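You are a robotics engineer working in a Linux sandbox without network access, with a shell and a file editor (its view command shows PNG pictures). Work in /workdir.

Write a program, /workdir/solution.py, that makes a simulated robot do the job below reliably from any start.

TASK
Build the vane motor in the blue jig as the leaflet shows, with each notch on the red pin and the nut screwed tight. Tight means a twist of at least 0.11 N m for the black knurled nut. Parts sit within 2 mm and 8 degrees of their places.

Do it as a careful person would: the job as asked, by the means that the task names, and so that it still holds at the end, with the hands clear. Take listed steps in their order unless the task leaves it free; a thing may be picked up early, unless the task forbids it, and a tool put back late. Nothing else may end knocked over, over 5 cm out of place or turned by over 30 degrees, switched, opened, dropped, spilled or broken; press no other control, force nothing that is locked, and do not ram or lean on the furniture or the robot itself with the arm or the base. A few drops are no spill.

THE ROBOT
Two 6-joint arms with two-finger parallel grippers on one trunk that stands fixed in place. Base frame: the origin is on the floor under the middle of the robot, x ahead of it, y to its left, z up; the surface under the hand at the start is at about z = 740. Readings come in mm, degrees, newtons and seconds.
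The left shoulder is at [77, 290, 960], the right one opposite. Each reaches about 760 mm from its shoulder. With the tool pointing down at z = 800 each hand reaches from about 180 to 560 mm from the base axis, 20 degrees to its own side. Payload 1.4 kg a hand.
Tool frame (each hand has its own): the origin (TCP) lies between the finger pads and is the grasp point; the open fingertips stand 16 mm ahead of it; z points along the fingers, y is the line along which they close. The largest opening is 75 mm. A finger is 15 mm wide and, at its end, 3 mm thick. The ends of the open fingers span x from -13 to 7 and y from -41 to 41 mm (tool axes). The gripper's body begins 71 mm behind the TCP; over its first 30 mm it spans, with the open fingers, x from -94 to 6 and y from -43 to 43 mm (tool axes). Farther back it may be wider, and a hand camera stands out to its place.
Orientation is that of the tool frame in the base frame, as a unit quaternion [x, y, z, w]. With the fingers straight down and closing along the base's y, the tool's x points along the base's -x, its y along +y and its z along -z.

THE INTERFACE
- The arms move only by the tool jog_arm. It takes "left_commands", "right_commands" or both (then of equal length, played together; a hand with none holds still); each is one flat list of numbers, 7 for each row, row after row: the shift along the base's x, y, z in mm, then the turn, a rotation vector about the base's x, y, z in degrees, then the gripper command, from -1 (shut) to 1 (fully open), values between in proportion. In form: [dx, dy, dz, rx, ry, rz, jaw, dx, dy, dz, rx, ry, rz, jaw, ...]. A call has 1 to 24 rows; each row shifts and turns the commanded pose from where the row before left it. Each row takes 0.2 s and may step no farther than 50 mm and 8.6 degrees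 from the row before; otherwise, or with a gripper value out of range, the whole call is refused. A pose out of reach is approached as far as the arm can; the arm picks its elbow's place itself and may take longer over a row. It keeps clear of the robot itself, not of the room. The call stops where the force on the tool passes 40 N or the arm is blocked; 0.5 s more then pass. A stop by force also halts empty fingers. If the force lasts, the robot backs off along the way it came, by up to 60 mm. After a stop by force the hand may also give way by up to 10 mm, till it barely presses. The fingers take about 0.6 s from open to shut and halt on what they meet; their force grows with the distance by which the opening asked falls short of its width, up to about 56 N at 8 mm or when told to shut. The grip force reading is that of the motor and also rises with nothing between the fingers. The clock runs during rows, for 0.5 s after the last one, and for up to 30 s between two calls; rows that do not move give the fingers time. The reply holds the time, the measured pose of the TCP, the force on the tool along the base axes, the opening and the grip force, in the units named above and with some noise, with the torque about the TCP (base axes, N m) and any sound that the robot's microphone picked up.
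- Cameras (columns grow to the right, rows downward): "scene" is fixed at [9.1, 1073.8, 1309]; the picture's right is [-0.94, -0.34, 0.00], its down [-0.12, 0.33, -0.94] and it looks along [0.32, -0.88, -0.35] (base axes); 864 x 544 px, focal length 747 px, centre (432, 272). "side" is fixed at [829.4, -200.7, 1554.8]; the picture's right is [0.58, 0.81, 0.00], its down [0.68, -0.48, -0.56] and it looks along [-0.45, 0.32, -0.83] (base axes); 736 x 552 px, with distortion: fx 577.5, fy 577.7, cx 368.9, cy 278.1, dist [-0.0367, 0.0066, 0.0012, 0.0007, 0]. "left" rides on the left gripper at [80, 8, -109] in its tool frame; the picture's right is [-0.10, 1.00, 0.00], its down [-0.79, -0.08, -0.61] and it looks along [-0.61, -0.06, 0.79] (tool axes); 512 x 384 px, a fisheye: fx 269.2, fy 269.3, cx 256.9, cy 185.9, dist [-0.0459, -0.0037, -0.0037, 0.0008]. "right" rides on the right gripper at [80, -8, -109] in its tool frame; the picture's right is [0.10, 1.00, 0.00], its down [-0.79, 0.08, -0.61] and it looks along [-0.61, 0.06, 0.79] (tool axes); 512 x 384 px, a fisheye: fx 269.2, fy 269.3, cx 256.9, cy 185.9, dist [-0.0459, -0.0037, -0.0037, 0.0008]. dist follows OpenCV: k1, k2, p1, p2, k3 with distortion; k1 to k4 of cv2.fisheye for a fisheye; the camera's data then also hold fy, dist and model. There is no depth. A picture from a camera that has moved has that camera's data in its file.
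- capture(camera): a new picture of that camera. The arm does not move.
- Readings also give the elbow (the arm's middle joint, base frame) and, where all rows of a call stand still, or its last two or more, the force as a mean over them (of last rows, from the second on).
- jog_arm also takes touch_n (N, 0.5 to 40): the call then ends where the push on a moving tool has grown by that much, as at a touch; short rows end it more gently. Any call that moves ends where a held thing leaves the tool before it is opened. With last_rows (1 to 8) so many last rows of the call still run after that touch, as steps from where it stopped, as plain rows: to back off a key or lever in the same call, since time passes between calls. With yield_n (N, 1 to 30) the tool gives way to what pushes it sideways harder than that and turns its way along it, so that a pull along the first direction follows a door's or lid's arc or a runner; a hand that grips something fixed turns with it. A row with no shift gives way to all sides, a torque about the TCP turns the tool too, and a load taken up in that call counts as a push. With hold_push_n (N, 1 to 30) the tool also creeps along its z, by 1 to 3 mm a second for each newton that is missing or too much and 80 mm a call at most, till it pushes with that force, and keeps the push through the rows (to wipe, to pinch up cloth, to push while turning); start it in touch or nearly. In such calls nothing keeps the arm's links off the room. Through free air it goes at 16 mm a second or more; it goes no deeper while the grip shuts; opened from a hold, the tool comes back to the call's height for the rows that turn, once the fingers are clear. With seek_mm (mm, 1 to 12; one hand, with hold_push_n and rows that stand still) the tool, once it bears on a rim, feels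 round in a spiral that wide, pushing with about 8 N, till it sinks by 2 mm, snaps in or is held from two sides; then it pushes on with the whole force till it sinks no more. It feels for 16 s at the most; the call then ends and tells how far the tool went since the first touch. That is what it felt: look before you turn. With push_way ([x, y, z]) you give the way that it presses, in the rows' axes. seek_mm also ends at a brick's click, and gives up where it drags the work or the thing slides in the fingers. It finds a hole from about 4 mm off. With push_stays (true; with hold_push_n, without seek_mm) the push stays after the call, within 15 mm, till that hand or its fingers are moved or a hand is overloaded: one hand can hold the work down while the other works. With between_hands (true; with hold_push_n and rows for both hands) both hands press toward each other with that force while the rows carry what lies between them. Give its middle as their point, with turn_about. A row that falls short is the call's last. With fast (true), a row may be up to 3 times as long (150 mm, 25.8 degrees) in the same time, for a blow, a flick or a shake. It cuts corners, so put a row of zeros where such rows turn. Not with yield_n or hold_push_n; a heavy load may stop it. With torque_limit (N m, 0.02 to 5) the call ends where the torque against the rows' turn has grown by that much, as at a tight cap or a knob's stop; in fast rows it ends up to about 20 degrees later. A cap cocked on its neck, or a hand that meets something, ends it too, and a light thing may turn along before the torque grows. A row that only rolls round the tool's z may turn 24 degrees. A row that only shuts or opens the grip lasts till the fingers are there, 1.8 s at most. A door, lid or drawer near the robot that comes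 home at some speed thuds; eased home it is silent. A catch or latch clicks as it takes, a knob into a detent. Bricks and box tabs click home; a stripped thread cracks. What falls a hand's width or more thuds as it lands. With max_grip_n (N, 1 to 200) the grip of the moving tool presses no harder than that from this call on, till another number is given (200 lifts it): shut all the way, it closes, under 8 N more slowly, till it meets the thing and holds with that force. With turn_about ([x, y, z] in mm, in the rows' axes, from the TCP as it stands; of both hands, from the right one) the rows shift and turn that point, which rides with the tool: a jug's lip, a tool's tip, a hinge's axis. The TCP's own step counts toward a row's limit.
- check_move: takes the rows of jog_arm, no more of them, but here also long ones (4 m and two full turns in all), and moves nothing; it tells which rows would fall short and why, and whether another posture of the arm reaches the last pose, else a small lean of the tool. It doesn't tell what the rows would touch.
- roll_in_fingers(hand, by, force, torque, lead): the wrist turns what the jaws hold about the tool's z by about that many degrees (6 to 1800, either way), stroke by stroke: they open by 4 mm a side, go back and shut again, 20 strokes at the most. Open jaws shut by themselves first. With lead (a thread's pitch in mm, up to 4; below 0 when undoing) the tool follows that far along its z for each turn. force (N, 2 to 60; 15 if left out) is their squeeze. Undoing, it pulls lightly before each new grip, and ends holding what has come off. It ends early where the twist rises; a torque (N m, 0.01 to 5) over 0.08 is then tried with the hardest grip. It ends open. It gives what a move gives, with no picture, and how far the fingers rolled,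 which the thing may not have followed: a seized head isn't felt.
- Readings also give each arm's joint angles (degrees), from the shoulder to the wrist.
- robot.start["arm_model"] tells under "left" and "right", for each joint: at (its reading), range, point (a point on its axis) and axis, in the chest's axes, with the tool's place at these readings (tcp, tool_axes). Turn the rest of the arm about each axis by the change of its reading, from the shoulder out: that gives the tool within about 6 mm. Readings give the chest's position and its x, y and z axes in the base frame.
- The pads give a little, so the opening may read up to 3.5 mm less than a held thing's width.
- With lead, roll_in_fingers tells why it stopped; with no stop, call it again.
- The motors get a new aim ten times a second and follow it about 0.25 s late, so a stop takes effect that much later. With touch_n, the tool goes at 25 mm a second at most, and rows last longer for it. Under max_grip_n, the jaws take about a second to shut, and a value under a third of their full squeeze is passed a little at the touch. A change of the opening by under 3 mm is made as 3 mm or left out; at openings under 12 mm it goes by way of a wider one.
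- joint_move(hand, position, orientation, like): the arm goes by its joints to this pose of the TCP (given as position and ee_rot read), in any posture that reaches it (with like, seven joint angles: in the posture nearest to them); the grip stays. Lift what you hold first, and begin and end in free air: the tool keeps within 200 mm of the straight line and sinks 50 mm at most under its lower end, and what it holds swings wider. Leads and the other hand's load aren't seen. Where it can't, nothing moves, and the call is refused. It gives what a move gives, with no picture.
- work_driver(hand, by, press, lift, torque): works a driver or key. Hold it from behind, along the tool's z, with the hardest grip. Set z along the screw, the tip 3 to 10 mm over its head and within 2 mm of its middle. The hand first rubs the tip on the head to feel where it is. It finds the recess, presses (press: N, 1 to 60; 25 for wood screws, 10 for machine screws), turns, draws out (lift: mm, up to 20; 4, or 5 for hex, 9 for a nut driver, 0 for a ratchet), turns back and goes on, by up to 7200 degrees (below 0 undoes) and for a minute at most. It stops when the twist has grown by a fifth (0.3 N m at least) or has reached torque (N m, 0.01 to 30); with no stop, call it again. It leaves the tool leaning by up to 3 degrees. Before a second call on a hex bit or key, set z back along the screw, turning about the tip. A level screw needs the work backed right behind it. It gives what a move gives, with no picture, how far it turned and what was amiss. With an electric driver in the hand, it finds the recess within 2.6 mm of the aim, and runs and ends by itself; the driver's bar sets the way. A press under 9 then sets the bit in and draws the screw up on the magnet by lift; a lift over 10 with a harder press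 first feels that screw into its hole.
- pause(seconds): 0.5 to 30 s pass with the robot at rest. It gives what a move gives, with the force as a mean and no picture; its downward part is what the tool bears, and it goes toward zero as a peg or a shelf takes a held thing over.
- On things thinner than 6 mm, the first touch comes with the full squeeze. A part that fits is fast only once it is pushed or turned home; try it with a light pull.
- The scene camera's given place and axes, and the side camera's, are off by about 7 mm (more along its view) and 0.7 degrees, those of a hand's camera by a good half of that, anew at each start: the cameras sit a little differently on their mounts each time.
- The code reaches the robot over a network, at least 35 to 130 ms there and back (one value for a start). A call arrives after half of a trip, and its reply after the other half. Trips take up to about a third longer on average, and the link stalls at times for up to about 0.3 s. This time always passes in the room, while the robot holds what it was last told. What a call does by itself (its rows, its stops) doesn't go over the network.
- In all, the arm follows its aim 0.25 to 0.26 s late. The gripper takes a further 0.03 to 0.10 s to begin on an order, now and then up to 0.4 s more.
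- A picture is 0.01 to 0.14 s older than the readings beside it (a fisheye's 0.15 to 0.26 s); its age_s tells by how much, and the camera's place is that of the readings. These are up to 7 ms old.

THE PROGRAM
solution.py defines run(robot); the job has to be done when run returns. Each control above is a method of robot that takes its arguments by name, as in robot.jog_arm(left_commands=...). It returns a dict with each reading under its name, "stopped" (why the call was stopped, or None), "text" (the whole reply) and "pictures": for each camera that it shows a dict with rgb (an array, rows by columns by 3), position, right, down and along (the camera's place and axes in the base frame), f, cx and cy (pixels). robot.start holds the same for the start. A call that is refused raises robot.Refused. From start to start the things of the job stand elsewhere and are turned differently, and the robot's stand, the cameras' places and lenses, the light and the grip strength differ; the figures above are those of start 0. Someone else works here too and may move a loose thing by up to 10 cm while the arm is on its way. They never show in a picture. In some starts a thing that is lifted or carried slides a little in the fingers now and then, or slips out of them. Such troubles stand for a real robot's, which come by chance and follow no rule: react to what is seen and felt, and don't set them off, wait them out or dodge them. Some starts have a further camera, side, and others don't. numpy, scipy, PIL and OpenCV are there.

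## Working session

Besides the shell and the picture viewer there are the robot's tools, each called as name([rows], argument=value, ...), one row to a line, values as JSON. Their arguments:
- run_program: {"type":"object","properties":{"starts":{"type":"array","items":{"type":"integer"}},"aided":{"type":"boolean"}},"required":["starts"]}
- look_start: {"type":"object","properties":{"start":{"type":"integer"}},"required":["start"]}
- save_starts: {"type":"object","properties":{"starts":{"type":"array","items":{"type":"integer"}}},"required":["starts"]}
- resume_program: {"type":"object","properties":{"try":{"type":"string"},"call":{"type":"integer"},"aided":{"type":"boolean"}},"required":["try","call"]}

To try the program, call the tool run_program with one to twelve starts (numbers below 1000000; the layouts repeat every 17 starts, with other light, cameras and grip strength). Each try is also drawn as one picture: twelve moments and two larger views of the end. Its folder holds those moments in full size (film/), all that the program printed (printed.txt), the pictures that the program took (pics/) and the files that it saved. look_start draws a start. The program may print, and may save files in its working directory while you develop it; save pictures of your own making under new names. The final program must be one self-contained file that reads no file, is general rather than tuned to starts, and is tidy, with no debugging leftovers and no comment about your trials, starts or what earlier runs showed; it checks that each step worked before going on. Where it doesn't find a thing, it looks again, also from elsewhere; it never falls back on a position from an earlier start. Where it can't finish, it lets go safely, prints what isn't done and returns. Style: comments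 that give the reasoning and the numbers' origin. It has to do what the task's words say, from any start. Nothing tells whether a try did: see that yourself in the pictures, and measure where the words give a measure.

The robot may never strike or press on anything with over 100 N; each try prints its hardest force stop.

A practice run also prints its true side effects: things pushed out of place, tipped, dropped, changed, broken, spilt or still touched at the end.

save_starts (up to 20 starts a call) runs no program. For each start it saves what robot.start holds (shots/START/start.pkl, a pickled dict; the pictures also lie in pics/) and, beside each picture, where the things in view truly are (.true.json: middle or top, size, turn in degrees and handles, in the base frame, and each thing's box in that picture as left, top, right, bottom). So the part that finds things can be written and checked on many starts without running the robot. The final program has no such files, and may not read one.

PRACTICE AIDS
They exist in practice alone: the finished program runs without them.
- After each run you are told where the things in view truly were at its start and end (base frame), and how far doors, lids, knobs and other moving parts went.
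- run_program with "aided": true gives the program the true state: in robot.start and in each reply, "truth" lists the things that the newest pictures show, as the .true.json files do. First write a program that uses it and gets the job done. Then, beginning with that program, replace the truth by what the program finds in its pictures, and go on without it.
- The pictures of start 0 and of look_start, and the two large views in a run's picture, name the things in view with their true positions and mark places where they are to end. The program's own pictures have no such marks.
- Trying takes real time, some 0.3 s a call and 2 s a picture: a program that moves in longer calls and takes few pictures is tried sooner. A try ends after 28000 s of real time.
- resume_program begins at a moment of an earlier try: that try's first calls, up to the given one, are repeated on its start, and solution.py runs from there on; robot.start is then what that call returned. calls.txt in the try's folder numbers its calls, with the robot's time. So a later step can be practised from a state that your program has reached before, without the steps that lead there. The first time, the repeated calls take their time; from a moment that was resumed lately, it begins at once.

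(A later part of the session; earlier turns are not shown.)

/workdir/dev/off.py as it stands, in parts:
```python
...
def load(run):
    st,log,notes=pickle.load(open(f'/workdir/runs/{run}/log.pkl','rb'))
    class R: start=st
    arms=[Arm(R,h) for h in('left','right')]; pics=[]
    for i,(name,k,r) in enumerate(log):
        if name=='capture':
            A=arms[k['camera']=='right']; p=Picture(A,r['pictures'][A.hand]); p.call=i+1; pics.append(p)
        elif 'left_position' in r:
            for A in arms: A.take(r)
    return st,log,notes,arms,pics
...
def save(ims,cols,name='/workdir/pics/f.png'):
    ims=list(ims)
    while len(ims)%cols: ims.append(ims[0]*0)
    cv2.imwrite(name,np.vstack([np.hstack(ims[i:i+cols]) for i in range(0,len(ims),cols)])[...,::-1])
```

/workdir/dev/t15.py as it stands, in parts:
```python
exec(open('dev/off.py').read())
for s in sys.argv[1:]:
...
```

```bash
cd /workdir; grep -v '^    [a-z]* \[' runs/007_start0/trace.txt | grep -v 'plate \[' | head -330 | cut -c1-170
```

```text
  jig view [486. 112. 870.] (700, np.float64(0.91), array([ 3.7, -2.8, -0.7]))
  jig view [409. 138. 870.] (599, np.float64(0.93), array([ 2.5, -2. , -0.5]))
  jig view [481.  93. 870.] (559, np.float64(0.96), array([ 1.1, -0.5, -0.7]))
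  jig view [493.  94. 870.] (594, np.float64(0.92), array([-1.2,  0.6, -0.5]))
  jig view [409. 108. 870.] (648, np.float64(0.91), array([-0.8, -5.4,  0.1]))
  jig view [410.  86. 870.] (688, np.float64(0.92), array([-1.3,  1.7, -1.2]))
  jig view [428.  45. 870.] (582, np.float64(0.93), array([-0.9,  0.3, -1.3]))
  jig view [486.  15. 870.] (622, np.float64(0.92), array([-1.4,  0.1,  0.5]))
== bearing call 34 left lean 0 cost 0.0 at [325.  -8.] yaws [0, 84]
   sight 7 0.58 [-2.2 -4.6 -0.1  0.   0.   0. ] z 739.9
   sight 186 0.87 [-0.4 -0.6  0.6  0.   0.   0. ] z 740.5
      settle 1 [ 1.13 -0.5   1.87  0.35 -0.13 -0.14] [-0.   0.2 -0.  -0.1 -0.  -0. ]
   sight 191 0.78 [ 0.8  1.4 -0.5  0.   0.   0. ] z 740.0
      settle 10 [ 0.58 -0.09 -0.94  0.01 -0.01 -0.02] [ 0.2  0.5 -0.  -0.3  0.1  0.1]
   gripped 26.5 55.7 [-0.6  0.   0.9 -0.  -0.   0. ]
   held 158 0.75 [ 0.4 -0.1 -0.2 -0.  -0.1 -0. ] total [-0.2 -0.1  0.8 -0.1 -0.1  0. ]
   held 159 0.77 [ 0.   0.  -0.3 -0.1 -0.4 -0. ] total [-0.2 -0.1  0.5 -0.1 -0.6  0. ]
   held 160 0.69 [ 0.3  0.   0.2 -0.  -0.1 -0. ] total [ 0.1 -0.   0.7 -0.2 -0.6  0. ]
   jig 578 0.93 [-0.8 -1.5 -0.2  0.2 -0.1  0.1] tilt 0.21
  align 55 [-0.7  0.4 48.5  0.3  0.4 -0.9]
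      settle 5 [-0.    0.49  1.85  0.08 -0.56  0.29] [ 0.1  0.3 -0.  -0.2  0.1  0.1]
   held 159 0.68 [-0.1  0.   0.1 -0.  -0.1 -0. ] total [-0.  -0.   0.8 -0.2 -0.7  0. ]
   jig 566 0.93 [-0.5 -1.4  0.2  0.2 -0.1 -0.2] tilt 0.4
  align 55 [ 0.4  0.9 52.9 -0.2  0.6 -0.1]
   held 154 0.62 [ 0.5  0.1  0.1 -0.1  1.4  0. ] total [ 0.5  0.1  0.9 -0.3  0.7  0. ]
   jig 561 0.91 [-0.6 -1.5 -0.1 -0.2  0.1 -0.1] tilt 0.21
  align 6 [-1.5  0.9  3.  -0.9  0.6 -0. ]
      settle 10 [-0.1   0.96  0.43  0.16 -0.13  0.07] [ 0.2  0.   0.2 -0.3 -0.   0.2]
   held 154 0.7 [-0.1 -0.1 -0.1 -0.1  0.   0. ] total [ 0.4  0.   0.8 -0.3  0.7  0. ]
   jig 513 0.92 [ 0.5  1.3  0.8 -0.1 -0.1  0.1] tilt 0.2
  align 6 [-0.3 -2.2  4.9 -0.1  0.3 -0.2]
      settle 10 [ 1.53 -1.37 -0.78 -0.39 -0.73  0.5 ] [ 0.2  0.1  0.3 -0.4 -0.1  0.1]
   held 156 0.63 [-0.2 -0.  -0.  -0.  -0.5  0. ] total [ 0.2 -0.   0.8 -0.4  0.2  0. ]
   jig 533 0.93 [ 0.5  0.9 -0.  -0.   0.   0.2] tilt 0.16
  align 6 [-2.   0.6  6.8  0.9  0.7 -0.7]
      settle 10 [-3.05  1.72 -1.94 -0.18 -0.14 -0.07] [ 0.1 -0.1  0.5 -0.5 -0.1  0. ]
   held 158 0.71 [-0.2 -0.1  0.  -0.  -0.8  0. ] total [ 0.  -0.1  0.8 -0.4 -0.6  0. ]
   jig 523 0.93 [-0.9 -1.4 -0.  -0.1 -0.  -0.3] tilt 0.17
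  align 6 [ 4.1 -0.1  8.   1.   0.1  0.3]
      settle 10 [-0.33  0.5  -0.57 -0.51 -1.35  0.22] [ 0.1 -0.3  0.7 -0.6 -0.   0.1]
   held 155 0.62 [ 0.4  0.1  0.1 -0.   1.3 -0. ] total [ 0.5 -0.   0.9 -0.4  0.7  0. ]
   jig 544 0.94 [0.4 1.1 0.2 0.2 0.  0.2] tilt 0.22
  align 6 [-0.3 -2.   6.3 -0.9  1.5 -0.4]
      settle 10 [ 0.44  0.13 -0.04 -0.36 -1.37  0.08] [ 0.1 -0.4  0.8 -0.8 -0.1  0.1]
  lower 0.8 [-0.7 -0.2  1.  -0.1 -0.2 -0.1] [4.8, -1.9, -1.2]
   held 154 0.65 [-0.   0.1 -0.  -0.1  0.4  0. ] total [ 0.5  0.1  0.9 -0.5  1.1  0. ]
   jig 529 0.9 [ 0.1 -1.2  0.3 -0.  -0.2 -0.2] tilt 0.33
  in [-0.8  1.1  0.8 -0.5  0.1  0. ]
   jig 671 0.89 [0.2 0.5 0.2 0.  0.1 0.1] tilt 0.31
  placed 174 0.73 [ 0.1  0.1  0.2 -1.1  0.5 -0. ]
== lower plate call 127 left lean 0 cost 0.2 at [442. 226.] yaws [70, 72]
   sight 123 0.89 [ 0.9 -2.3 -0.7  0.   0.   0.6] z 739.3
   sight 193 0.88 [-0.7 -2.2 -0.5  0.   0.  -0.5] z 738.9
      settle 0 [ 0.12 -1.79 -1.52  0.03 -0.08 -0.37] [ 0.1 -0.1  0.4 -0.7 -0.1  0.1]
   sight 197 0.91 [-0.3 -0.7  0.2  0.   0.   0.2] z 739.1
      settle 1 [ 0.33 -0.08 -0.5   0.3   0.12 -0.3 ] [ 0.2 -0.1  0.4 -0.5 -0.   0. ]
   gripped 57.3 55.7 [-0.  -0.   0.5 -0.2 -0.2  0.3]
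   held 160 0.56 [-0.4  0.  -1.1  0.1 -5.8  0. ] total [-0.5  0.  -0.6 -0.1 -6.1  0.3]
   held 159 0.53 [-0.1  0.1 -0.3 -0.1 -0.7  0.1] total [-0.5  0.2 -0.9 -0.2 -6.8  0.4]
   held 159 0.51 [-0.  0.  0.  0. -0. -0.] total [-0.6  0.2 -0.9 -0.2 -6.8  0.4]
   jig 463 0.95 [-1.4 -3.6 -0.   0.1 -0.1 -0.2] tilt 0.14
  align 51 [-0.5  7.2 46.6  0.9  0.5  0.1]
      settle 9 [-0.77 -0.18 -0.64 -0.18 -0.26  0.32] [ 0.1 -0.4  0.3 -0.5 -0.3  0.1]
   held 156 0.47 [-0.  -0.   0.1  0.  -0.4 -0.1] total [-0.6  0.1 -0.8 -0.1 -7.2  0.3]
   jig 456 0.95 [-0.2  1.2 -0.1  0.2 -0.1  0.1] tilt 0.37
  align 51 [ 1.  -1.  51.7  0.3  0.2 -0.3]
   held 157 0.52 [ 0.1 -0.  -0.1 -0.1 -0.  -0. ] total [-0.5  0.1 -0.9 -0.3 -7.2  0.2]
   jig 466 0.91 [ 1.2  1.2  0.8  0.  -0.1  0.3] tilt 0.41
  align 45 [-1.  -0.6 42.8  0.2  0.4 -0.3]
      settle 6 [-0.12 -0.15  0.96  0.02 -0.37  0.09] [ 0.1 -0.5  0.5 -0.6 -0.2  0.1]
   held 157 0.52 [-0.   0.1 -0.   0.   0.1  0.1] total [-0.5  0.2 -1.  -0.2 -7.1  0.3]
   jig 454 0.91 [-0.5 -0.5 -0.3  0.  -0.1 -0.2] tilt 0.46
  align 45 [ 0.4  0.5 44.4 -0.2  0.4  0. ]
      settle 1 [-0.23 -0.14  0.87  0.16 -0.43  0.31] [ 0.1 -0.6  0.5 -0.5 -0.2  0.1]
   held 157 0.52 [-0.   0.1 -0.   0.1 -0.1  0.1] total [-0.5  0.3 -1.  -0.1 -7.2  0.4]
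   jig 459 0.92 [ 0.2 -0.3 -0.   0.  -0.1 -0. ] tilt 0.52
  align 45 [-0.3  0.2 44.1 -0.2  0.4 -0.4]
  lower 37.1 [-0.5 -1.6 38.1 -0.4  0.1 -0. ] [1.6, 0.0, -0.1]
  lower 31.1 [-1.5 -0.3 28.9 -0.3  0.4 -0. ] [-2.3, -0.2, -0.1]
  lower 21.9 [-1.7 -1.6 19.7 -0.3  0.2 -0. ] [1.0, -0.6, -0.8]
  lower 12.7 [-1.8 -0.7 11.2 -0.4  0.3 -0. ] [-0.5, -0.1, 0.2]
  lower 4.2 [-1.6 -1.2  4.3 -0.3  0.4 -0. ] [-0.3, 0.2, 0.3]
  lower -0.7 [-1.8 -0.9  2.9 -0.4  0.3 -0. ] [-1.8, 0.4, 2.3]
   held 153 0.59 [ 0.2 -0.1 -0.4 -0.  -0.4 -0.1] total [-0.3  0.2 -1.3 -0.2 -7.6  0.4]
    wiggle 1.0 [-1.9  0.9 -0.1  0.5  0.3  0.1] [3.3, -1.9, 4.9]
   held 154 0.84 [-2.2 -0.2  0.4 -0.1  1.5 -0.3] total [-2.5 -0.  -1.  -0.3 -6.1  0.1]
   jig 488 0.82 [-0.8  1.8 -1.2  0.1  0.4 -0. ] tilt 0.5
  in [-0.4  1.2  0.5 -1.   0.5  0.4]
   jig 603 0.8 [ 0.5 -2.2  2.1 -0.3 -0.2 -0. ] tilt 0.27
  placed 158 0.9 [-0.5  0.7 -0.1 -0.1  0.4 -0. ]
== rotor call 175 left lean 0 cost 0.0 at [315. 138.] yaws [-4, 84]
   sight 176 0.83 [-1.  -3.7  0.9  0.   0.  -0.2] z 740.9
   sight 185 0.77 [-0.4 -0.3  0.1  0.   0.   0. ] z 741.0
      settle 2 [ 0.32 -1.3   1.36  0.47  0.62 -0.16] [ 0.2 -0.3  0.8 -0.5 -0.2  0.1]
   sight 230 0.74 [ 0.  -0.6  0.3  0.   0.  -0.2] z 741.3
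      settle 1 [ 0.3  -0.66  0.08  0.47  0.53 -0.17] [ 0.2 -0.1  0.8 -0.3 -0.2  0.1]
   gripped 39.2 56.0 [-0.  -0.  -0.1 -0.4  0.6  0.2]
   held 192 0.64 [-0.9  0.  -0.2  0.4  0.2 -0.4] total [-1.   0.  -0.2 -0.   0.7 -0.3]
   held 192 0.71 [-0.2 -0.1  0.   0.1 -0.4  0. ] total [-1.2 -0.  -0.2  0.1  0.4 -0.2]
   held 192 0.8 [-0.2 -0.  -0.2 -0.1 -0.6  0.2] total [-1.4 -0.1 -0.4 -0.1 -0.2 -0. ]
   jig 479 0.89 [-0.4 -1.9  0.4  0.3 -0.3  0.2] tilt 0.43
  align 34 [-6.5  3.5 25.7  1.   1.9 -1. ]
      settle 10 [ 1.75  0.12  6.37 -0.28 -1.19  0.14] [ 0.1 -0.7  0.5 -0.7 -0.3  0.1]
   held 191 0.77 [-0.1  0.1 -0.  -0.1 -0.1 -0.1] total [-1.5  0.  -0.5 -0.2 -0.3 -0.1]
   jig 449 0.85 [-0.7 -1.5  0.7 -0.  -0.1 -0.3] tilt 0.45
  align 34 [-1.2  1.3 26.9  0.4  1.3  0.2]
      settle 10 [ 1.73 -0.43  3.13  0.07 -0.9   0.19] [ 0.2 -1.2  0.1 -0.5 -0.4  0.1]
   held 191 0.78 [ 0.  0. -0.  0.  0. -0.] total [-1.5  0.1 -0.5 -0.2 -0.3 -0.1]
   jig 459 0.88 [ 0.7  1.2  0.2  0.2 -0.1  0.2] tilt 0.67
  align 34 [-2.7 -0.9 30.6 -0.3  1.  -0.3]
      settle 1 [ 0.01 -0.82  2.83 -0.25 -0.39 -0.17] [ 0.1 -1.2  0.  -0.4 -0.5  0. ]
   held 190 0.73 [-0.   0.1  0.  -0.1  0.  -0. ] total [-1.5  0.1 -0.4 -0.3 -0.3 -0.2]
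   jig 461 0.9 [-0.8 -1.3 -0.1 -0.1  0.1 -0.2] tilt 0.56
  align 34 [ 0.4  1.8 31.3  0.4  0.4  0.4]
      settle 6 [-0.52 -0.41 -1.64 -0.59 -0.18 -0.04] [ 0.1 -1.1  0.1 -0.6 -0.5  0. ]
   held 190 0.75 [ 0.1  0.  -0.  -0.   0.1  0. ] total [-1.4  0.2 -0.4 -0.3 -0.2 -0.2]
   jig 471 0.91 [ 0.1  0.   0.3  0.3 -0.1  0.1] tilt 0.84
  align 34 [ 0.1  0.1 35.4  0.3  0.3 -0. ]
   held 190 0.77 [-0.1  0.  -0.   0.  -0.1 -0.1] total [-1.5  0.2 -0.4 -0.3 -0.3 -0.3]
   jig 469 0.88 [ 0.2  0.1 -0.5 -0.3  0.2  0.1] tilt 0.51
  align 28 [ 0.8 -0.1 29.7  0.4 -0.2  0.1]
      settle 10 [ 0.72  0.29  0.89  0.34 -0.08  0.14] [ 0.1 -1.2  0.2 -0.7 -0.5  0.1]
   held 190 0.78 [-0.  0.  0.  0. -0. -0.] total [-1.5  0.2 -0.4 -0.3 -0.3 -0.3]
   jig 463 0.88 [-0.1  0.9  0.2 -0.  -0.1  0. ] tilt 0.57
  align 28 [-0.8 -1.4 26.9 -0.3  0.2 -0.2]
      settle 10 [ 0.74  0.63 -1.11  0.19  0.48  0.17] [ 0.1 -1.1  0.  -0.7 -0.5  0.1]
   held 190 0.79 [ 0.  -0.  -0.   0.  -0.   0.1] total [-1.5  0.2 -0.4 -0.3 -0.3 -0.2]
   jig 465 0.88 [-0.1 -0.6 -0.3 -0.1  0.  -0. ] tilt 0.49
  align 28 [-0.8 -0.3 29.4 -0.1 -0.5 -0.2]
      settle 4 [ 0.17 -0.19 -0.09  0.19  0.6  -0.08] [ 0.1 -1.1 -0.1 -0.7 -0.5  0. ]
   held 190 0.78 [-0.  0. -0. -0. -0.  0.] total [-1.5  0.2 -0.5 -0.3 -0.4 -0.2]
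   jig 467 0.88 [0.2 0.3 0.3 0.  0.1 0.1] tilt 0.43
  align 28 [-0.6 -0.3 27.8 -0.2 -0.7 -0. ]
      settle 10 [ 0.45  0.03 -0.21  0.16  0.68 -0.15] [ 0.  -1.  -0.1 -0.7 -0.6 -0. ]
   held 190 0.76 [-0.  -0.   0.1  0.  -0.   0. ] total [-1.5  0.1 -0.4 -0.3 -0.4 -0.2]
   jig 468 0.9 [-0.2 -0.2 -0.1 -0.1 -0.  -0.1] tilt 0.39
  align 28 [-0.4 -0.  28.2 -0.1 -0.7  0.2]
  lower 21.2 [ 0.8  0.4 24.9  0.  -0.1 -0. ] [-5.6, 1.6, -2.1]
  lower 17.9 [-0.7  0.3 18.2 -0.1 -0.2 -0.1] [0.4, -0.1, -0.8]
  lower 11.2 [-0.2  1.  12.4  0.   0.   0. ] [-2.0, 0.5, -1.5]
  lower 5.4 [-0.8  0.4  2.4  0.1 -0.1 -0. ] [4.2, -1.5, -2.5]
  lower -0.7 [-0.3  1.8  0.4  0.2  0.2  0.2] [-2.6, 0.7, -2.1]
   held 193 0.69 [-0.  -0.   0.2  0.4  0.3 -0.4] total [-1.6  0.1 -0.2  0.1 -0.1 -0.6]
   jig 483 0.89 [ 0.1  0.6 -0.5 -0.2  0.1  0.1] tilt 0.16
  in [-0.3  1.2  0.7  0.1 -0.3  0.4]
   jig 588 0.81 [ 0.2 -0.2  0.3  0.1 -0.1 -0.3] tilt 0.32
  placed 188 0.78 [-0.3 -0.2  0.1  0.   0.3  0.1]
== cylinder call 272 left lean 0 cost 0.2 at [392.  73.] yaws [-129, 72]
   sight 286 0.89 [ 0.3 -3.1  1.   0.   0.  -1.5] z 741.0
   sight 299 0.92 [-0.8 -1.   0.5  0.   0.   0.5] z 741.5
      settle 10 [-0.02 -0.25 -4.11  1.25 -0.05  0.04] [ 0.1 -0.2  0.1 -0.3 -0.2 -0. ]
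   sight 305 0.94 [-0.2 -0.1  0.1  0.   0.  -0. ] z 741.6
      settle 10 [ 2.12 -2.02  1.03 -0.15 -0.27 -0.35] [ 0.1  0.   0.  -0.3 -0.  -0.1]
   gripped 57.0 55.8 [-0.2 -0.  -1.  -0.3  0.1  0.4]
   held 263 0.93 [ 0.6 -0.  -0.4 -0.2 -0.4 -0.3] total [ 0.4 -0.  -1.4 -0.5 -0.4  0. ]
   held 263 0.96 [ 0.1  0.  -0.2 -0.   0.1 -0. ] total [ 0.6  0.  -1.6 -0.5 -0.3 -0. ]
   held 263 0.9 [-0.   0.   0.   0.2  0.  -0.3] total [ 0.6  0.  -1.5 -0.4 -0.3 -0.3]
   jig 531 0.87 [-0.5 -1.   0.3  0.2 -0.2  0.2] tilt 0.31
  align 58 [-1.1 -0.9 53.3  0.3  0.6 -0.4]
      settle 8 [-0.22  0.35  2.22 -0.29 -0.47 -0.06] [ 0.1 -0.4  0.4 -0.7 -0.2 -0.1]
   held 262 0.85 [ 0.  -0.  -0.   0.   0.1 -0.1] total [ 0.6  0.  -1.5 -0.3 -0.2 -0.4]
   jig 528 0.91 [-0.9 -2.8  0.1  0.  -0.  -0.3] tilt 0.35
  align 58 [ 0.9  2.2 55.7  0.2  0.5  0.5]
      settle 10 [-2.54 -2.92  2.12 -0.23 -0.11 -0.74] [ 0.1 -0.6  0.3 -0.7 -0.4 -0.1]
   held 264 0.83 [-0.   0.   0.  -0.1 -0.1 -0. ] total [ 0.5  0.  -1.5 -0.4 -0.3 -0.4]
   jig 537 0.86 [-0.5 -0.2 -0.2 -0.1  0.1 -0.1] tilt 0.21
  align 58 [ 2.7  2.9 56.   0.4  0.   0.9]
      settle 10 [-0.1   0.1   2.04  0.16 -0.18 -0.04] [ 0.1 -0.8  0.  -0.5 -0.3 -0.1]
   held 262 0.89 [ 0.  -0.  -0.   0.1  0.1  0. ] total [ 0.6 -0.  -1.5 -0.3 -0.1 -0.4]
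   jig 518 0.85 [ 1.5  2.4  0.2  0.1 -0.2  0.3] tilt 0.41
  align 58 [-1.4 -2.7 55.7 -0.4  0.3 -0.3]
      settle 10 [ 0.5   2.64 -1.85 -0.34 -0.96  0.45] [ 0.  -0.9  0.5 -0.9 -0.4 -0.1]
   held 263 0.9 [ 0.   0.  -0.  -0.1 -0.1 -0.1] total [ 0.6  0.  -1.5 -0.3 -0.3 -0.5]
   jig 534 0.84 [ 0.1  0.9  0.   0.1 -0.   0. ] tilt 0.48
  align 58 [-1.  -3.7 59.8  0.4  1.  -0.4]
      settle 10 [ 0.82  4.8  -2.42 -0.28 -0.91  0.66] [ 0.  -0.8  0.6 -0.9 -0.4 -0.1]
   held 264 0.89 [ 0.  -0.   0.1 -0.1  0.2  0. ] total [ 0.6 -0.  -1.5 -0.4 -0.1 -0.4]
   jig 503 0.87 [ 0.  -0.4  0.4 -0.1  0.1  0.2] tilt 0.36
  align 35 [-0.9  0.9 32.7 -0.1  0.  -0.1]
      settle 10 [-0.53 -1.26  1.69  0.13  0.54 -0.38] [-0.  -0.9  0.1 -0.5 -0.4 -0.2]
   held 263 0.85 [ 0.  -0.   0.   0.1 -0.   0. ] total [ 0.6 -0.  -1.5 -0.4 -0.1 -0.4]
   jig 496 0.86 [-1.1 -2.   0.2 -0.1 -0.  -0.3] tilt 0.27
  align 35 [ 1.5  3.  33.2 -0.  -0.6  0.7]
      settle 10 [ 1.88 -1.17  1.57  0.12  0.25 -0.04] [-0.  -0.9 -0.1 -0.5 -0.4 -0.1]
   held 263 0.87 [-0.  -0.  -0.  -0.  -0.1 -0. ] total [ 0.5 -0.  -1.5 -0.4 -0.1 -0.4]
   jig 473 0.82 [ 0.7  0.5  0.1 -0.1  0.1  0.1] tilt 0.15
  align 35 [-2.7  0.6 33.4  0.  -0.4 -0.1]
      settle 10 [-0.75  0.2  -0.96  0.14  0.73 -0.36] [ 0.  -0.6  0.2 -0.7 -0.4 -0.1]
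   held 263 0.81 [ 0.   0.   0.  -0.1  0.1 -0. ] total [ 0.6 -0.  -1.5 -0.4 -0.1 -0.5]
   jig 493 0.87 [-0.5 -0.  -0.2  0.   0.   0. ] tilt 0.15
  align 35 [ 1.1 -0.3 36.2 -0.2 -0.7  0.4]
      settle 10 [-0.22  0.36 -0.83  0.33  0.5  -0.12] [ 0.  -0.5  0.2 -0.8 -0.3 -0. ]
   held 264 0.87 [-0.   0.   0.  -0.  -0.   0.1] total [ 0.5 -0.  -1.5 -0.4 -0.1 -0.4]
   jig 505 0.87 [ 0.1  0.  -0.  -0.  -0.   0.1] tilt 0.16
  align 35 [ 0.1 -0.4 35.8 -0.3 -0.5 -0.1]
  lower 28.8 [ 3.5 -1.3 32.5 -0.4 -0.8 -0.1] [-5.4, 1.9, -1.6]
  lower 25.5 [ 3.3 -2.1 32.4 -0.4 -0.9 -0.2] [3.8, -0.6, 4.2]
   held 262 0.84 [ 0.   0.  -0.   0.1  0.1 -0.1] total [ 0.6 -0.  -1.5 -0.4  0.  -0.5]
    wiggle 1.0 [ 3.4  1.  31.2 -0.1 -0.6  0.3] [0.2, -0.5, 4.6]
    wiggle 1.5 [ 3.1  0.7 31.1 -0.4 -0.4  0. ] [2.4, -2.5, 4.7]
    wiggle 2.0 [ 2.   0.1 31.3 -0.6 -0.3 -0.3] [3.8, -2.4, 4.8]
    wiggle 2.6 [ 1.9  1.  31.  -0.4 -0.4  0.3] [1.3, -1.6, 3.0]
    wiggle 3.3 [ 3.4  2.6 31.1 -0.1 -0.4  0.3] [3.5, -3.9, 5.3]
   held 260 0.84 [ 0.1  0.  -0.  -0.   0.4  0.1] total [ 0.7  0.  -1.5 -0.4  0.4 -0.3]
   jig 500 0.86 [-0.4 -0.3 -0.4  0.2 -0.1 -0.2] tilt 0.37
  align 35 [ 0.8  0.8 35.6 -0.5  0.2  0.1]
      settle 10 [ 1.02 -0.13  1.27  0.22  0.16  0.12] [ 0.  -0.6 -0.2 -0.4 -0.4  0. ]
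   held 262 0.9 [ 0.  -0.  -0.   0.   0.2  0.1] total [ 0.8 -0.  -1.6 -0.3  0.6 -0.2]
   jig 472 0.84 [ 0.4  0.   0.6 -0.1  0.1  0.1] tilt 0.22
  align 35 [-1.6 -0.2 33.2 -0.3 -0.3 -0.3]
      settle 10 [ 0.34 -0.65  0.17  0.24  0.52 -0.1 ] [ 0.1 -0.6 -0.3 -0.5 -0.4 -0. ]
   held 261 0.86 [-0.  -0.   0.1 -0.  -0.1  0. ] total [ 0.7 -0.  -1.5 -0.4  0.5 -0.2]
   jig 503 0.83 [ 0.2  0.3 -0.1 -0.  -0.1  0. ] tilt 0.24
  align 35 [-0.6  0.3 34.8 -0.1 -0.4  0. ]
      settle 4 [-0.07  0.16 -0.54 -0.14  0.24 -0.02] [ 0.1 -0.6 -0.1 -0.6 -0.4 -0. ]
   held 263 0.84 [ 0.   0.  -0.1  0.1  0.   0.1] total [ 0.8 -0.  -1.6 -0.3  0.5 -0.1]
   jig 495 0.87 [-0.2 -0.2 -0.2  0.2 -0.2 -0. ] tilt 0.46
  align 35 [ 0.2  0.  35.8 -0.1 -0.1 -0. ]
  lower 28.8 [ 0.1 -0.2 29.3 -0.2 -0.4 -0. ] [0.5, -0.4, -0.6]
  lower 22.3 [-0.2  0.5 25.6 -0.  -0.2 -0. ] [-0.7, -0.4, 0.4]
  lower 18.6 [ 0.  -0.3 21.  -0.  -0.2 -0.1] [0.5, 0.1, 0.4]
  lower 14.0 [-0.3  1.6 14.8  0.1 -0.2  0.1] [0.5, -0.3, 0.1]
  lower 7.8 [-1.1  0.2  7.6  0.3  0.3 -0. ] [-2.7, 1.7, -1.0]
  lower 0.6 [ 0.1  1.   1.5  0.1 -0.   0.1] [-0.2, -0.9, -0.9]
  lower -0.7 [-0.4 -0.8  0.2  0.1 -0.  -0. ] [-1.6, 1.0, -1.5]
   held 260 0.83 [-0.2 -0.   0.1  0.  -0.2 -0.4] total [ 0.5 -0.  -1.4 -0.3  0.3 -0.5]
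   jig 418 0.88 [-0.8 -1.5 -0.2 -0.   0.1 -0.2] tilt 0.35
  in [ 0.4  0.8  0.3  0.3 -0.2  0.5]
   jig 555 0.74 [ 0.1  0.5  0.7 -0.   0.   0.1] tilt 0.3
  placed 225 0.87 [ 0.3 -0.3 -0.5 -0.3  0.1 -0.6]
== vane call 455 left lean 0 cost 0.9 at [471. -44.] yaws [78, 90]
   sight 353 0.97 [-2.6 -5.5  2.6  0.   0.  -0.1] z 746.6
   sight 545 0.99 [-1.3  0.3 -0.2  0.   0.   0. ] z 746.4
      settle 2 [ 0.15  1.3  -0.53  0.33 -0.19 -0.26] [-0.  -0.1 -0.  -0.4 -0.3 -0.3]
   sight 544 0.97 [ 0.4  0.9 -0.1  0.   0.   0. ] z 746.2
      settle 10 [ 0.21 -0.42  1.27  0.16 -0.34 -0.09] [-0.   0.1 -0.3 -0.2 -0.1 -0.2]
   gripped 2.7 56.3 [ 0.3  0.  -1.2  0.3 -0.2  0.1]
   held 39 0.43 [ 0.1  0.5  0.   0.  -0.1 -0.2] total [ 0.4  0.5 -1.2  0.3 -0.4 -0.1]
   held 39 0.77 [-0.1 -0.4 -0.   0.1  0.   0.3] total [ 0.3  0.1 -1.3  0.4 -0.3  0.3]
   held 35 0.82 [-0.8 -0.2 -0.2  0.   0.2  0.2] total [-0.5 -0.1 -1.5  0.4 -0.1  0.4]
   jig 409 0.87 [-1.1 -2.3 -1.   0.4 -0.  -0.3] tilt 0.37
  align 31.3 [ 5.   2.2 36.9 -0.7 -0.6  0. ]
      settle 10 [ 0.88 -0.17 -1.33 -0.43 -1.35  0.23] [-0.   0.1  0.1 -0.4 -0.  -0.2]
   held 36 0.61 [ 0.4 -0.   0.1  0.  -0.1  0.1] total [-0.2 -0.1 -1.4  0.4 -0.2  0.5]
   jig 445 0.85 [ 0.2  0.7  0.9  0.1 -0.2  0.1] tilt 0.51
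  align 31.3 [-0.9 -1.  31.6  0.4  1.5 -0.4]
   held 33 0.42 [-0.7 -0.4 -0.2 -0.1  0.1 -0.2] total [-0.9 -0.5 -1.6  0.4 -0.1  0.2]
   jig 431 0.85 [0.7 0.8 0.5 0.1 0.  0.1] tilt 0.64
  align 25.3 [-0.5 -0.5 24.5 -0.3  0.2  0.1]
      settle 10 [-0.79  0.46 -1.17  0.11  0.6  -0.23] [-0.1  0.3  0.1 -0.5 -0.  -0.2]
   held 35 0.52 [ 0.3  0.2  0.1  0.1 -0.   0.2] total [-0.7 -0.4 -1.5  0.5 -0.1  0.4]
   jig 446 0.84 [-0.8 -1.2 -0.5  0.   0.1 -0.1] tilt 0.64
  align 25.3 [ 1.2  0.2 26.9 -0.1 -0.8  0.2]
      settle 10 [ 0.7   0.58  2.25  0.29  0.53 -0.17] [-0.1  0.2 -0.  -0.3  0.1 -0.3]
   held 31 0.42 [-0.8 -0.5 -0.2 -0.1  0.1 -0.2] total [-1.4 -0.8 -1.7  0.4  0.   0.2]
   jig 448 0.83 [-0.2 -0.7  0.5 -0.  -0.2 -0.1] tilt 0.66
  align 25.3 [ 0.   0.6 22.8 -0.3 -0.2  0.5]
      settle 10 [-1.17  1.03  0.86  0.34  0.88 -0.33] [-0.   0.2 -0.2 -0.2  0.1 -0.3]
   held 29 0.44 [-0.8  0.2 -0.2 -0.   0.1  0. ] total [-2.2 -0.7 -1.9  0.4  0.1  0.2]
   jig 475 0.83 [ 0.1  0.2 -0.3 -0.1  0.1  0.1] tilt 0.54
  align 25.3 [ 0.7 -0.7 25.  -0.4 -1.   0.2]
      settle 10 [-0.92 -0.05 -0.4   0.21  0.83 -0.13] [-0.   0.4 -0.1 -0.4  0.1 -0.2]
   held 28 0.42 [-0.4 -0.  -0.1 -0.   0.1 -0. ] total [-2.7 -0.7 -2.   0.4  0.2  0.2]
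   jig 443 0.9 [ 0.3  1.4  0.1  0.1 -0.   0.1] tilt 0.63
  align 25.3 [ 0.6 -1.1 25.7 -0.4 -0.8 -0. ]
      settle 1 [ 0.13  0.01 -0.4   0.2   0.63 -0.06] [-0.   0.4 -0.1 -0.4  0.  -0.2]
  lower 18.7 [ 0.4 -1.  21.  -0.2 -0.1 -0.3] [-5.7, 1.1, 0.9]
  lower 15.8 [ 0.8 -1.  20.6 -0.1 -0.2 -0.1] [2.0, -0.9, 4.9]
   held 28 0.39 [-0.1  0.2  0.   0.   0.   0.1] total [-2.7 -0.5 -2.   0.4  0.2  0.3]
    wiggle 1.0 [ 0.3  1.1 19.7 -0.1 -0.  -0. ] [0.4, -1.2, 6.1]
    wiggle 1.5 [-0.   0.8 19.4 -0.1  0.2  0.1] [-2.7, -1.2, 6.3]
    wiggle 2.0 [ 0.3  1.  19.5 -0.3 -0.1  0.3] [0.8, -3.2, 6.1]
    wiggle 2.6 [-0.1  2.2 19.4  0.   0.1  0.3] [-3.1, -1.5, 6.8]
    wiggle 3.3 [ 0.   1.5 19.3 -0.4 -0.   0.5] [0.8, -2.8, 8.8]
   held 30 0.34 [ 0.9  0.1  0.2  0.  -0.1  0. ] total [-1.9 -0.4 -1.8  0.4  0.1  0.4]
   jig 464 0.81 [-0.1 -0.8 -0.6 -0.1  0.  -0.1] tilt 0.55
  align 25.3 [-0.7  0.4 25.5  0.1  0.1  0. ]
      settle 9 [-0.18  0.22 -0.14  0.03  0.27 -0.01] [-0.   0.5 -0.1 -0.4 -0.  -0.2]
   held 30 0.31 [ 0.1 -0.1  0.  -0.  -0.  -0.1] total [-1.8 -0.5 -1.8  0.4  0.1  0.3]
   jig 469 0.82 [-0.3 -0.4  0.4  0.   0.  -0.1] tilt 0.56
  align 25.3 [ 0.5 -0.1 25.  -0.  -0.2  0.2]
      settle 10 [-0.71 -0.08 -0.79  0.1   0.    0.11] [-0.   0.4 -0.  -0.6  0.  -0.1]
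   held 30 0.49 [ 0.1  0.3  0.   0.1 -0.   0.1] total [-1.7 -0.3 -1.8  0.5  0.1  0.3]
   jig 468 0.83 [ 0.1  0.3  0.2  0.1 -0.1  0.1] tilt 0.64
  align 25.3 [ 0.4 -0.5 25.8 -0.1  0.1 -0.3]
      settle 1 [ 0.13 -0.01 -0.34 -0.03 -0.05  0.26] [-0.   0.4 -0.1 -0.6  0.  -0.1]
   held 30 0.54 [ 0.2  0.   0.   0.  -0.   0.1] total [-1.5 -0.3 -1.7  0.5  0.   0.4]
   jig 468 0.84 [-0.  -0.  -0.3 -0.   0.  -0.1] tilt 0.62
  align 25.3 [-0.2 -0.4 25.9  0.1 -0.  -0.3]
  lower 18.9 [ 0.2 -0.1 20.9 -0.1 -0.  -0. ] [1.0, -0.4, 3.1]
  lower 15.8 [-0.2 -1.2 20.6 -0.1 -0.  -0.1] [-1.4, 0.5, 3.5]
   held 31 0.36 [-0.1 -0.1 -0.   0.   0.  -0.1] total [-1.6 -0.4 -1.7  0.5  0.1  0.4]
    wiggle 1.0 [ 0.1  1.3 19.6  0.1 -0.1  0.1] [-0.2, -0.7, 7.1]
    wiggle 1.5 [ 0.4  1.4 19.8 -0.  -0.1  0.4] [5.0, -3.0, 8.7]
    wiggle 2.0 [ 0.1  0.3 19.5 -0.2  0.1  0.3] [-0.6, -1.1, 6.5]
    wiggle 2.6 [ 0.7  0.7 19.3 -0.4 -0.1  0.6] [-0.6, -1.7, 7.8]
    wiggle 3.3 [ 1.5  1.  19.1 -0.4 -0.3  0.4] [2.2, -3.8, 8.2]
   held 31 0.56 [0.  0.4 0.  0.1 0.  0.4] total [-1.6  0.  -1.7  0.6  0.1  0.8]
   jig 464 0.83 [-0.3 -0.7  0.2  0.   0.  -0. ] tilt 0.65
  align 25.3 [-2.8  0.3 22.  -0.2  0.4 -0.3]
      settle 10 [-3.95  0.96 -0.55  0.79  1.41 -0.52] [ 0.1  0.2 -0.2 -0.5  0.  -0.2]
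   held 23 0.32 [-0.3  0.3 -0.   0.   0.   0.2] total [-1.8  0.3 -1.8  0.6  0.1  1. ]
   jig 432 0.84 [ 0.3  0.7 -0.  -0.1  0.1  0.1] tilt 0.51
  align 25.3 [ 3.2 -1.7 25.9 -0.7 -1.6  0.2]
      settle 10 [-1.12 -0.55  0.32  0.56  1.42 -0.23] [-0.   0.3 -0.4 -0.1  0.1 -0.2]
   held 24 0.38 [ 0.3 -0.   0.1 -0.  -0.1  0. ] total [-1.5  0.3 -1.7  0.6  0.   1. ]
   jig 455 0.84 [ 0.3  0.5 -0.   0.  -0.1 -0. ] tilt 0.55
  align 25.3 [ 0.9 -0.5 24.9 -0.5 -1.3  0.2]
      settle 10 [-1.37 -0.25 -1.54  0.21  1.18 -0.13] [ 0.   0.4 -0.2 -0.3  0.1 -0.1]
   held 34 0.41 [ 0.4 -0.3  0.1 -0.1 -0.2 -0.2] total [-1.1 -0.  -1.6  0.5 -0.1  0.8]
   jig 444 0.82 [ 0.2 -0.2 -0.1  0.  -0.1  0. ] tilt 0.62
  align 25.3 [ 1.5 -0.1 26.9 -0.1 -0.9  0.3]
      settle 1 [ 0.18 -0.09 -0.44  0.18  0.7   0.02] [ 0.   0.4 -0.3 -0.2  0.1 -0.1]
   held 35 0.65 [ 0.6 -0.   0.1 -0.  -0.2  0.1] total [-0.5 -0.1 -1.5  0.4 -0.3  0.9]
   jig 455 0.83 [ 1.9 -0.9  0.6 -0.1 -0.3 -0.1] tilt 0.72
  align 25.3 [-2.   0.1 25.   0.  -0.4 -0. ]
      settle 5 [-0.1  -0.11  0.45  0.05  0.8  -0.16] [-0.   0.4 -0.4 -0.1  0.1 -0.1]
  lower 17.8 [-0.3  0.2 20.8 -0.1 -0.2 -0.1] [-4.8, 0.6, 0.9]
  lower 15.8 [ 1.5 -1.5 19.9 -0.1 -0.4  0.1] [-4.5, 1.1, 3.3]
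   held 27 0.41 [-0.3  0.4 -0.   0.1  0.1  0.3] total [-0.9  0.3 -1.5  0.6 -0.2  1.2]
    wiggle 1.0 [ 0.7  1.8 19.   0.2 -0.1  0.1] [0.7, -1.3, 6.6]
    wiggle 1.5 [ 0.8  1.7 18.7  0.1 -0.1  0.4] [-1.9, -1.0, 6.6]
    wiggle 2.0 [ 1.5  1.6 18.9 -0.1 -0.1  0.6] [2.5, -2.7, 7.1]
    wiggle 2.6 [ 0.6  0.5 18.8 -0.7  0.   0.3] [1.4, -3.1, 7.0]
    wiggle 3.3 [ 2.2  2.6 18.8 -0.1 -0.2  0.7] [1.2, -3.1, 7.6]
   held 27 0.5 [ 0.4 -0.   0.1 -0.1 -0.1 -0. ] total [-0.5  0.3 -1.4  0.4 -0.3  1.2]
   jig 420 0.89 [-2.6 -0.  -0.6  0.1  0.2 -0.1] tilt 0.66
  align 25.3 [ 1.1 -0.7 25.3 -0.   0.2  0.1]
      settle 10 [ 0.12  0.36  3.21 -0.05 -0.29 -0.14] [-0.   0.5 -0.5  0.1  0.1 -0.2]
   held 25 0.4 [-0.4  0.1 -0.1  0.1  0.1  0.1] total [-0.8  0.4 -1.5  0.5 -0.2  1.3]
```

```bash
cd /workdir && ls runs/007_start0 | head -20; ls runs/007_start0/pics | tail -60 | tr '\n' ' '; sed -n '1,3p;455,462p' runs/007_start0/calls.txt | cut -c1-200; tail -5 runs/007_start5/trace.txt; python3 - <<'E'
import pickle
st,log,notes=pickle.load(open('/workdir/runs/007_start5/log.pkl','rb'))
print(log[-1][2]['text'][:900])
E
```

```text
calls.txt
ck_127.pkl
ck_175.pkl
ck_272.pkl
ck_34.pkl
ck_455.pkl
film
film.png
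log.pkl
pics
printed.txt
solution.py
trace.txt
502_left.json 502_left.png 506_left.json 506_left.png 519_left.json 519_left.png 521_left.json 521_left.png 523_left.json 523_left.png 534_left.json 534_left.png 536_left.json 536_left.png 547_left.json 547_left.png 559_left.json 559_left.png 570_left.json 570_left.png 581_left.json 581_left.png 586_left.json 586_left.png 594_left.json 594_left.png 604_left.json 604_left.png 616_left.json 616_left.png 618_left.json 618_left.png 621_left.json 621_left.png 629_left.json 629_left.png 641_left.json 641_left.png 652_left.json 652_left.png 663_left.json 663_left.png 665_left.json 665_left.png 673_left.json 673_left.png 682_left.json 682_left.png 693_left.json 693_left.png 704_left.json 704_left.png 706_left.json 706_left.png 718_left.json 718_left.png 731_left.json 731_left.png 737_left.json 737_left.png 1 3.0 s jog_arm
2 4.8 s jog_arm
3 4.9 s capture
455 615.9 s capture
456 628.1 s jog_arm
457 628.2 s capture
458 631.3 s jog_arm
459 631.4 s capture
460 632.7 s jog_arm
461 633.9 s jog_arm
462 635.8 s jog_arm
   jig 658 0.85 [ 0.4  0.2  0.8 -0.1  0.1 -0. ] tilt 0.16
  placed 177 0.82 [-0.   0.1  0.8 -0.5  0.2 -0. ]
== lower plate call 114 left lean 0 cost 0.4 at [228. 119.] yaws [-100, -89]
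   sight 132 0.92 [ 1.1 -0.6  1.7  0.   0.  -6. ] z 741.7
Not done: the left arm fell short (None)
clock: 203.0
left_position: [232.1, 102.3, 827.5]
left_ee_rot: [0.791, 0.611, -0.011, 0.024]
left_ft_force: [0.0, -0.4, 1.5]
left_ft_torque: [0.02, 0.04, 0.06]
left_grip_width: 72.0
left_finger_force: 0.1
left_joint angles: [55.6, 11.8, 0.0, 128.1, 37.3, 88.9, -49.1]
left_elbow: [101.9, 239.1, 1218.0]
left hand out of reach, approached as far as the arm can: row 4 (row 4: the arm would meet the robot's body; short by 9.0 mm and 1.0 degrees)
right_position: [248.3, -335.1, 949.5]
right_ee_rot: [0.02, 1.0, -0.002, -0.001]
right_ft_force: [0.9, 0.1, -0.8]
right_ft_torque: [0.02, 0.02, -0.01]
right_grip_width: 74.9
right_finger_force: 0.1
right_joint angles: [-8.9, -7.5, 0.0, 118.5, 69.1, 90.2, -6.6]
right_elbow: [46.0, -298.0, 1222.1]
left joints allow a turn about the tool's z of: [0.0, -180.0]
chest position: [-0.0, -0.1, 960.1]
chest axes: [[1.0, 0.0, 0.0], [0.0, 1.0, 0.0], [0.0, 0.0, 1.
```

```bash
cd /workdir && cat > dev/v1.py <<'E'
exec(open('dev/off.py').read())
st,log,notes=pickle.load(open('/workdir/runs/007_start0/log.pkl','rb'))
caps=[(i+1,r['pictures'][k['camera']]) for i,(n,k,r) in enumerate(log) if n=='capture' and i>455]
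print([c for c,_ in caps])
ims=[]
for c,p in [caps[i] for i in (2,3,11,12,15,16)]:
    im=cv2.resize(((p['rgb'][130:260,190:330]/255)**.7*255).astype(np.uint8),None,fx=4,fy=4,interpolation=cv2.INTER_CUBIC); cv2.putText(im,str(c),(4,14),0,.5,(255,255,0),1); ims.append(im)
save(ims,3)
E
python3 dev/v1.py
```

```text
[457, 459, 463, 475, 477, 479, 490, 492, 503, 514, 525, 536, 540, 548, 558, 569, 571, 574, 582, 593, 604, 615, 617, 625, 633, 644, 655, 657, 668, 681, 687]
```

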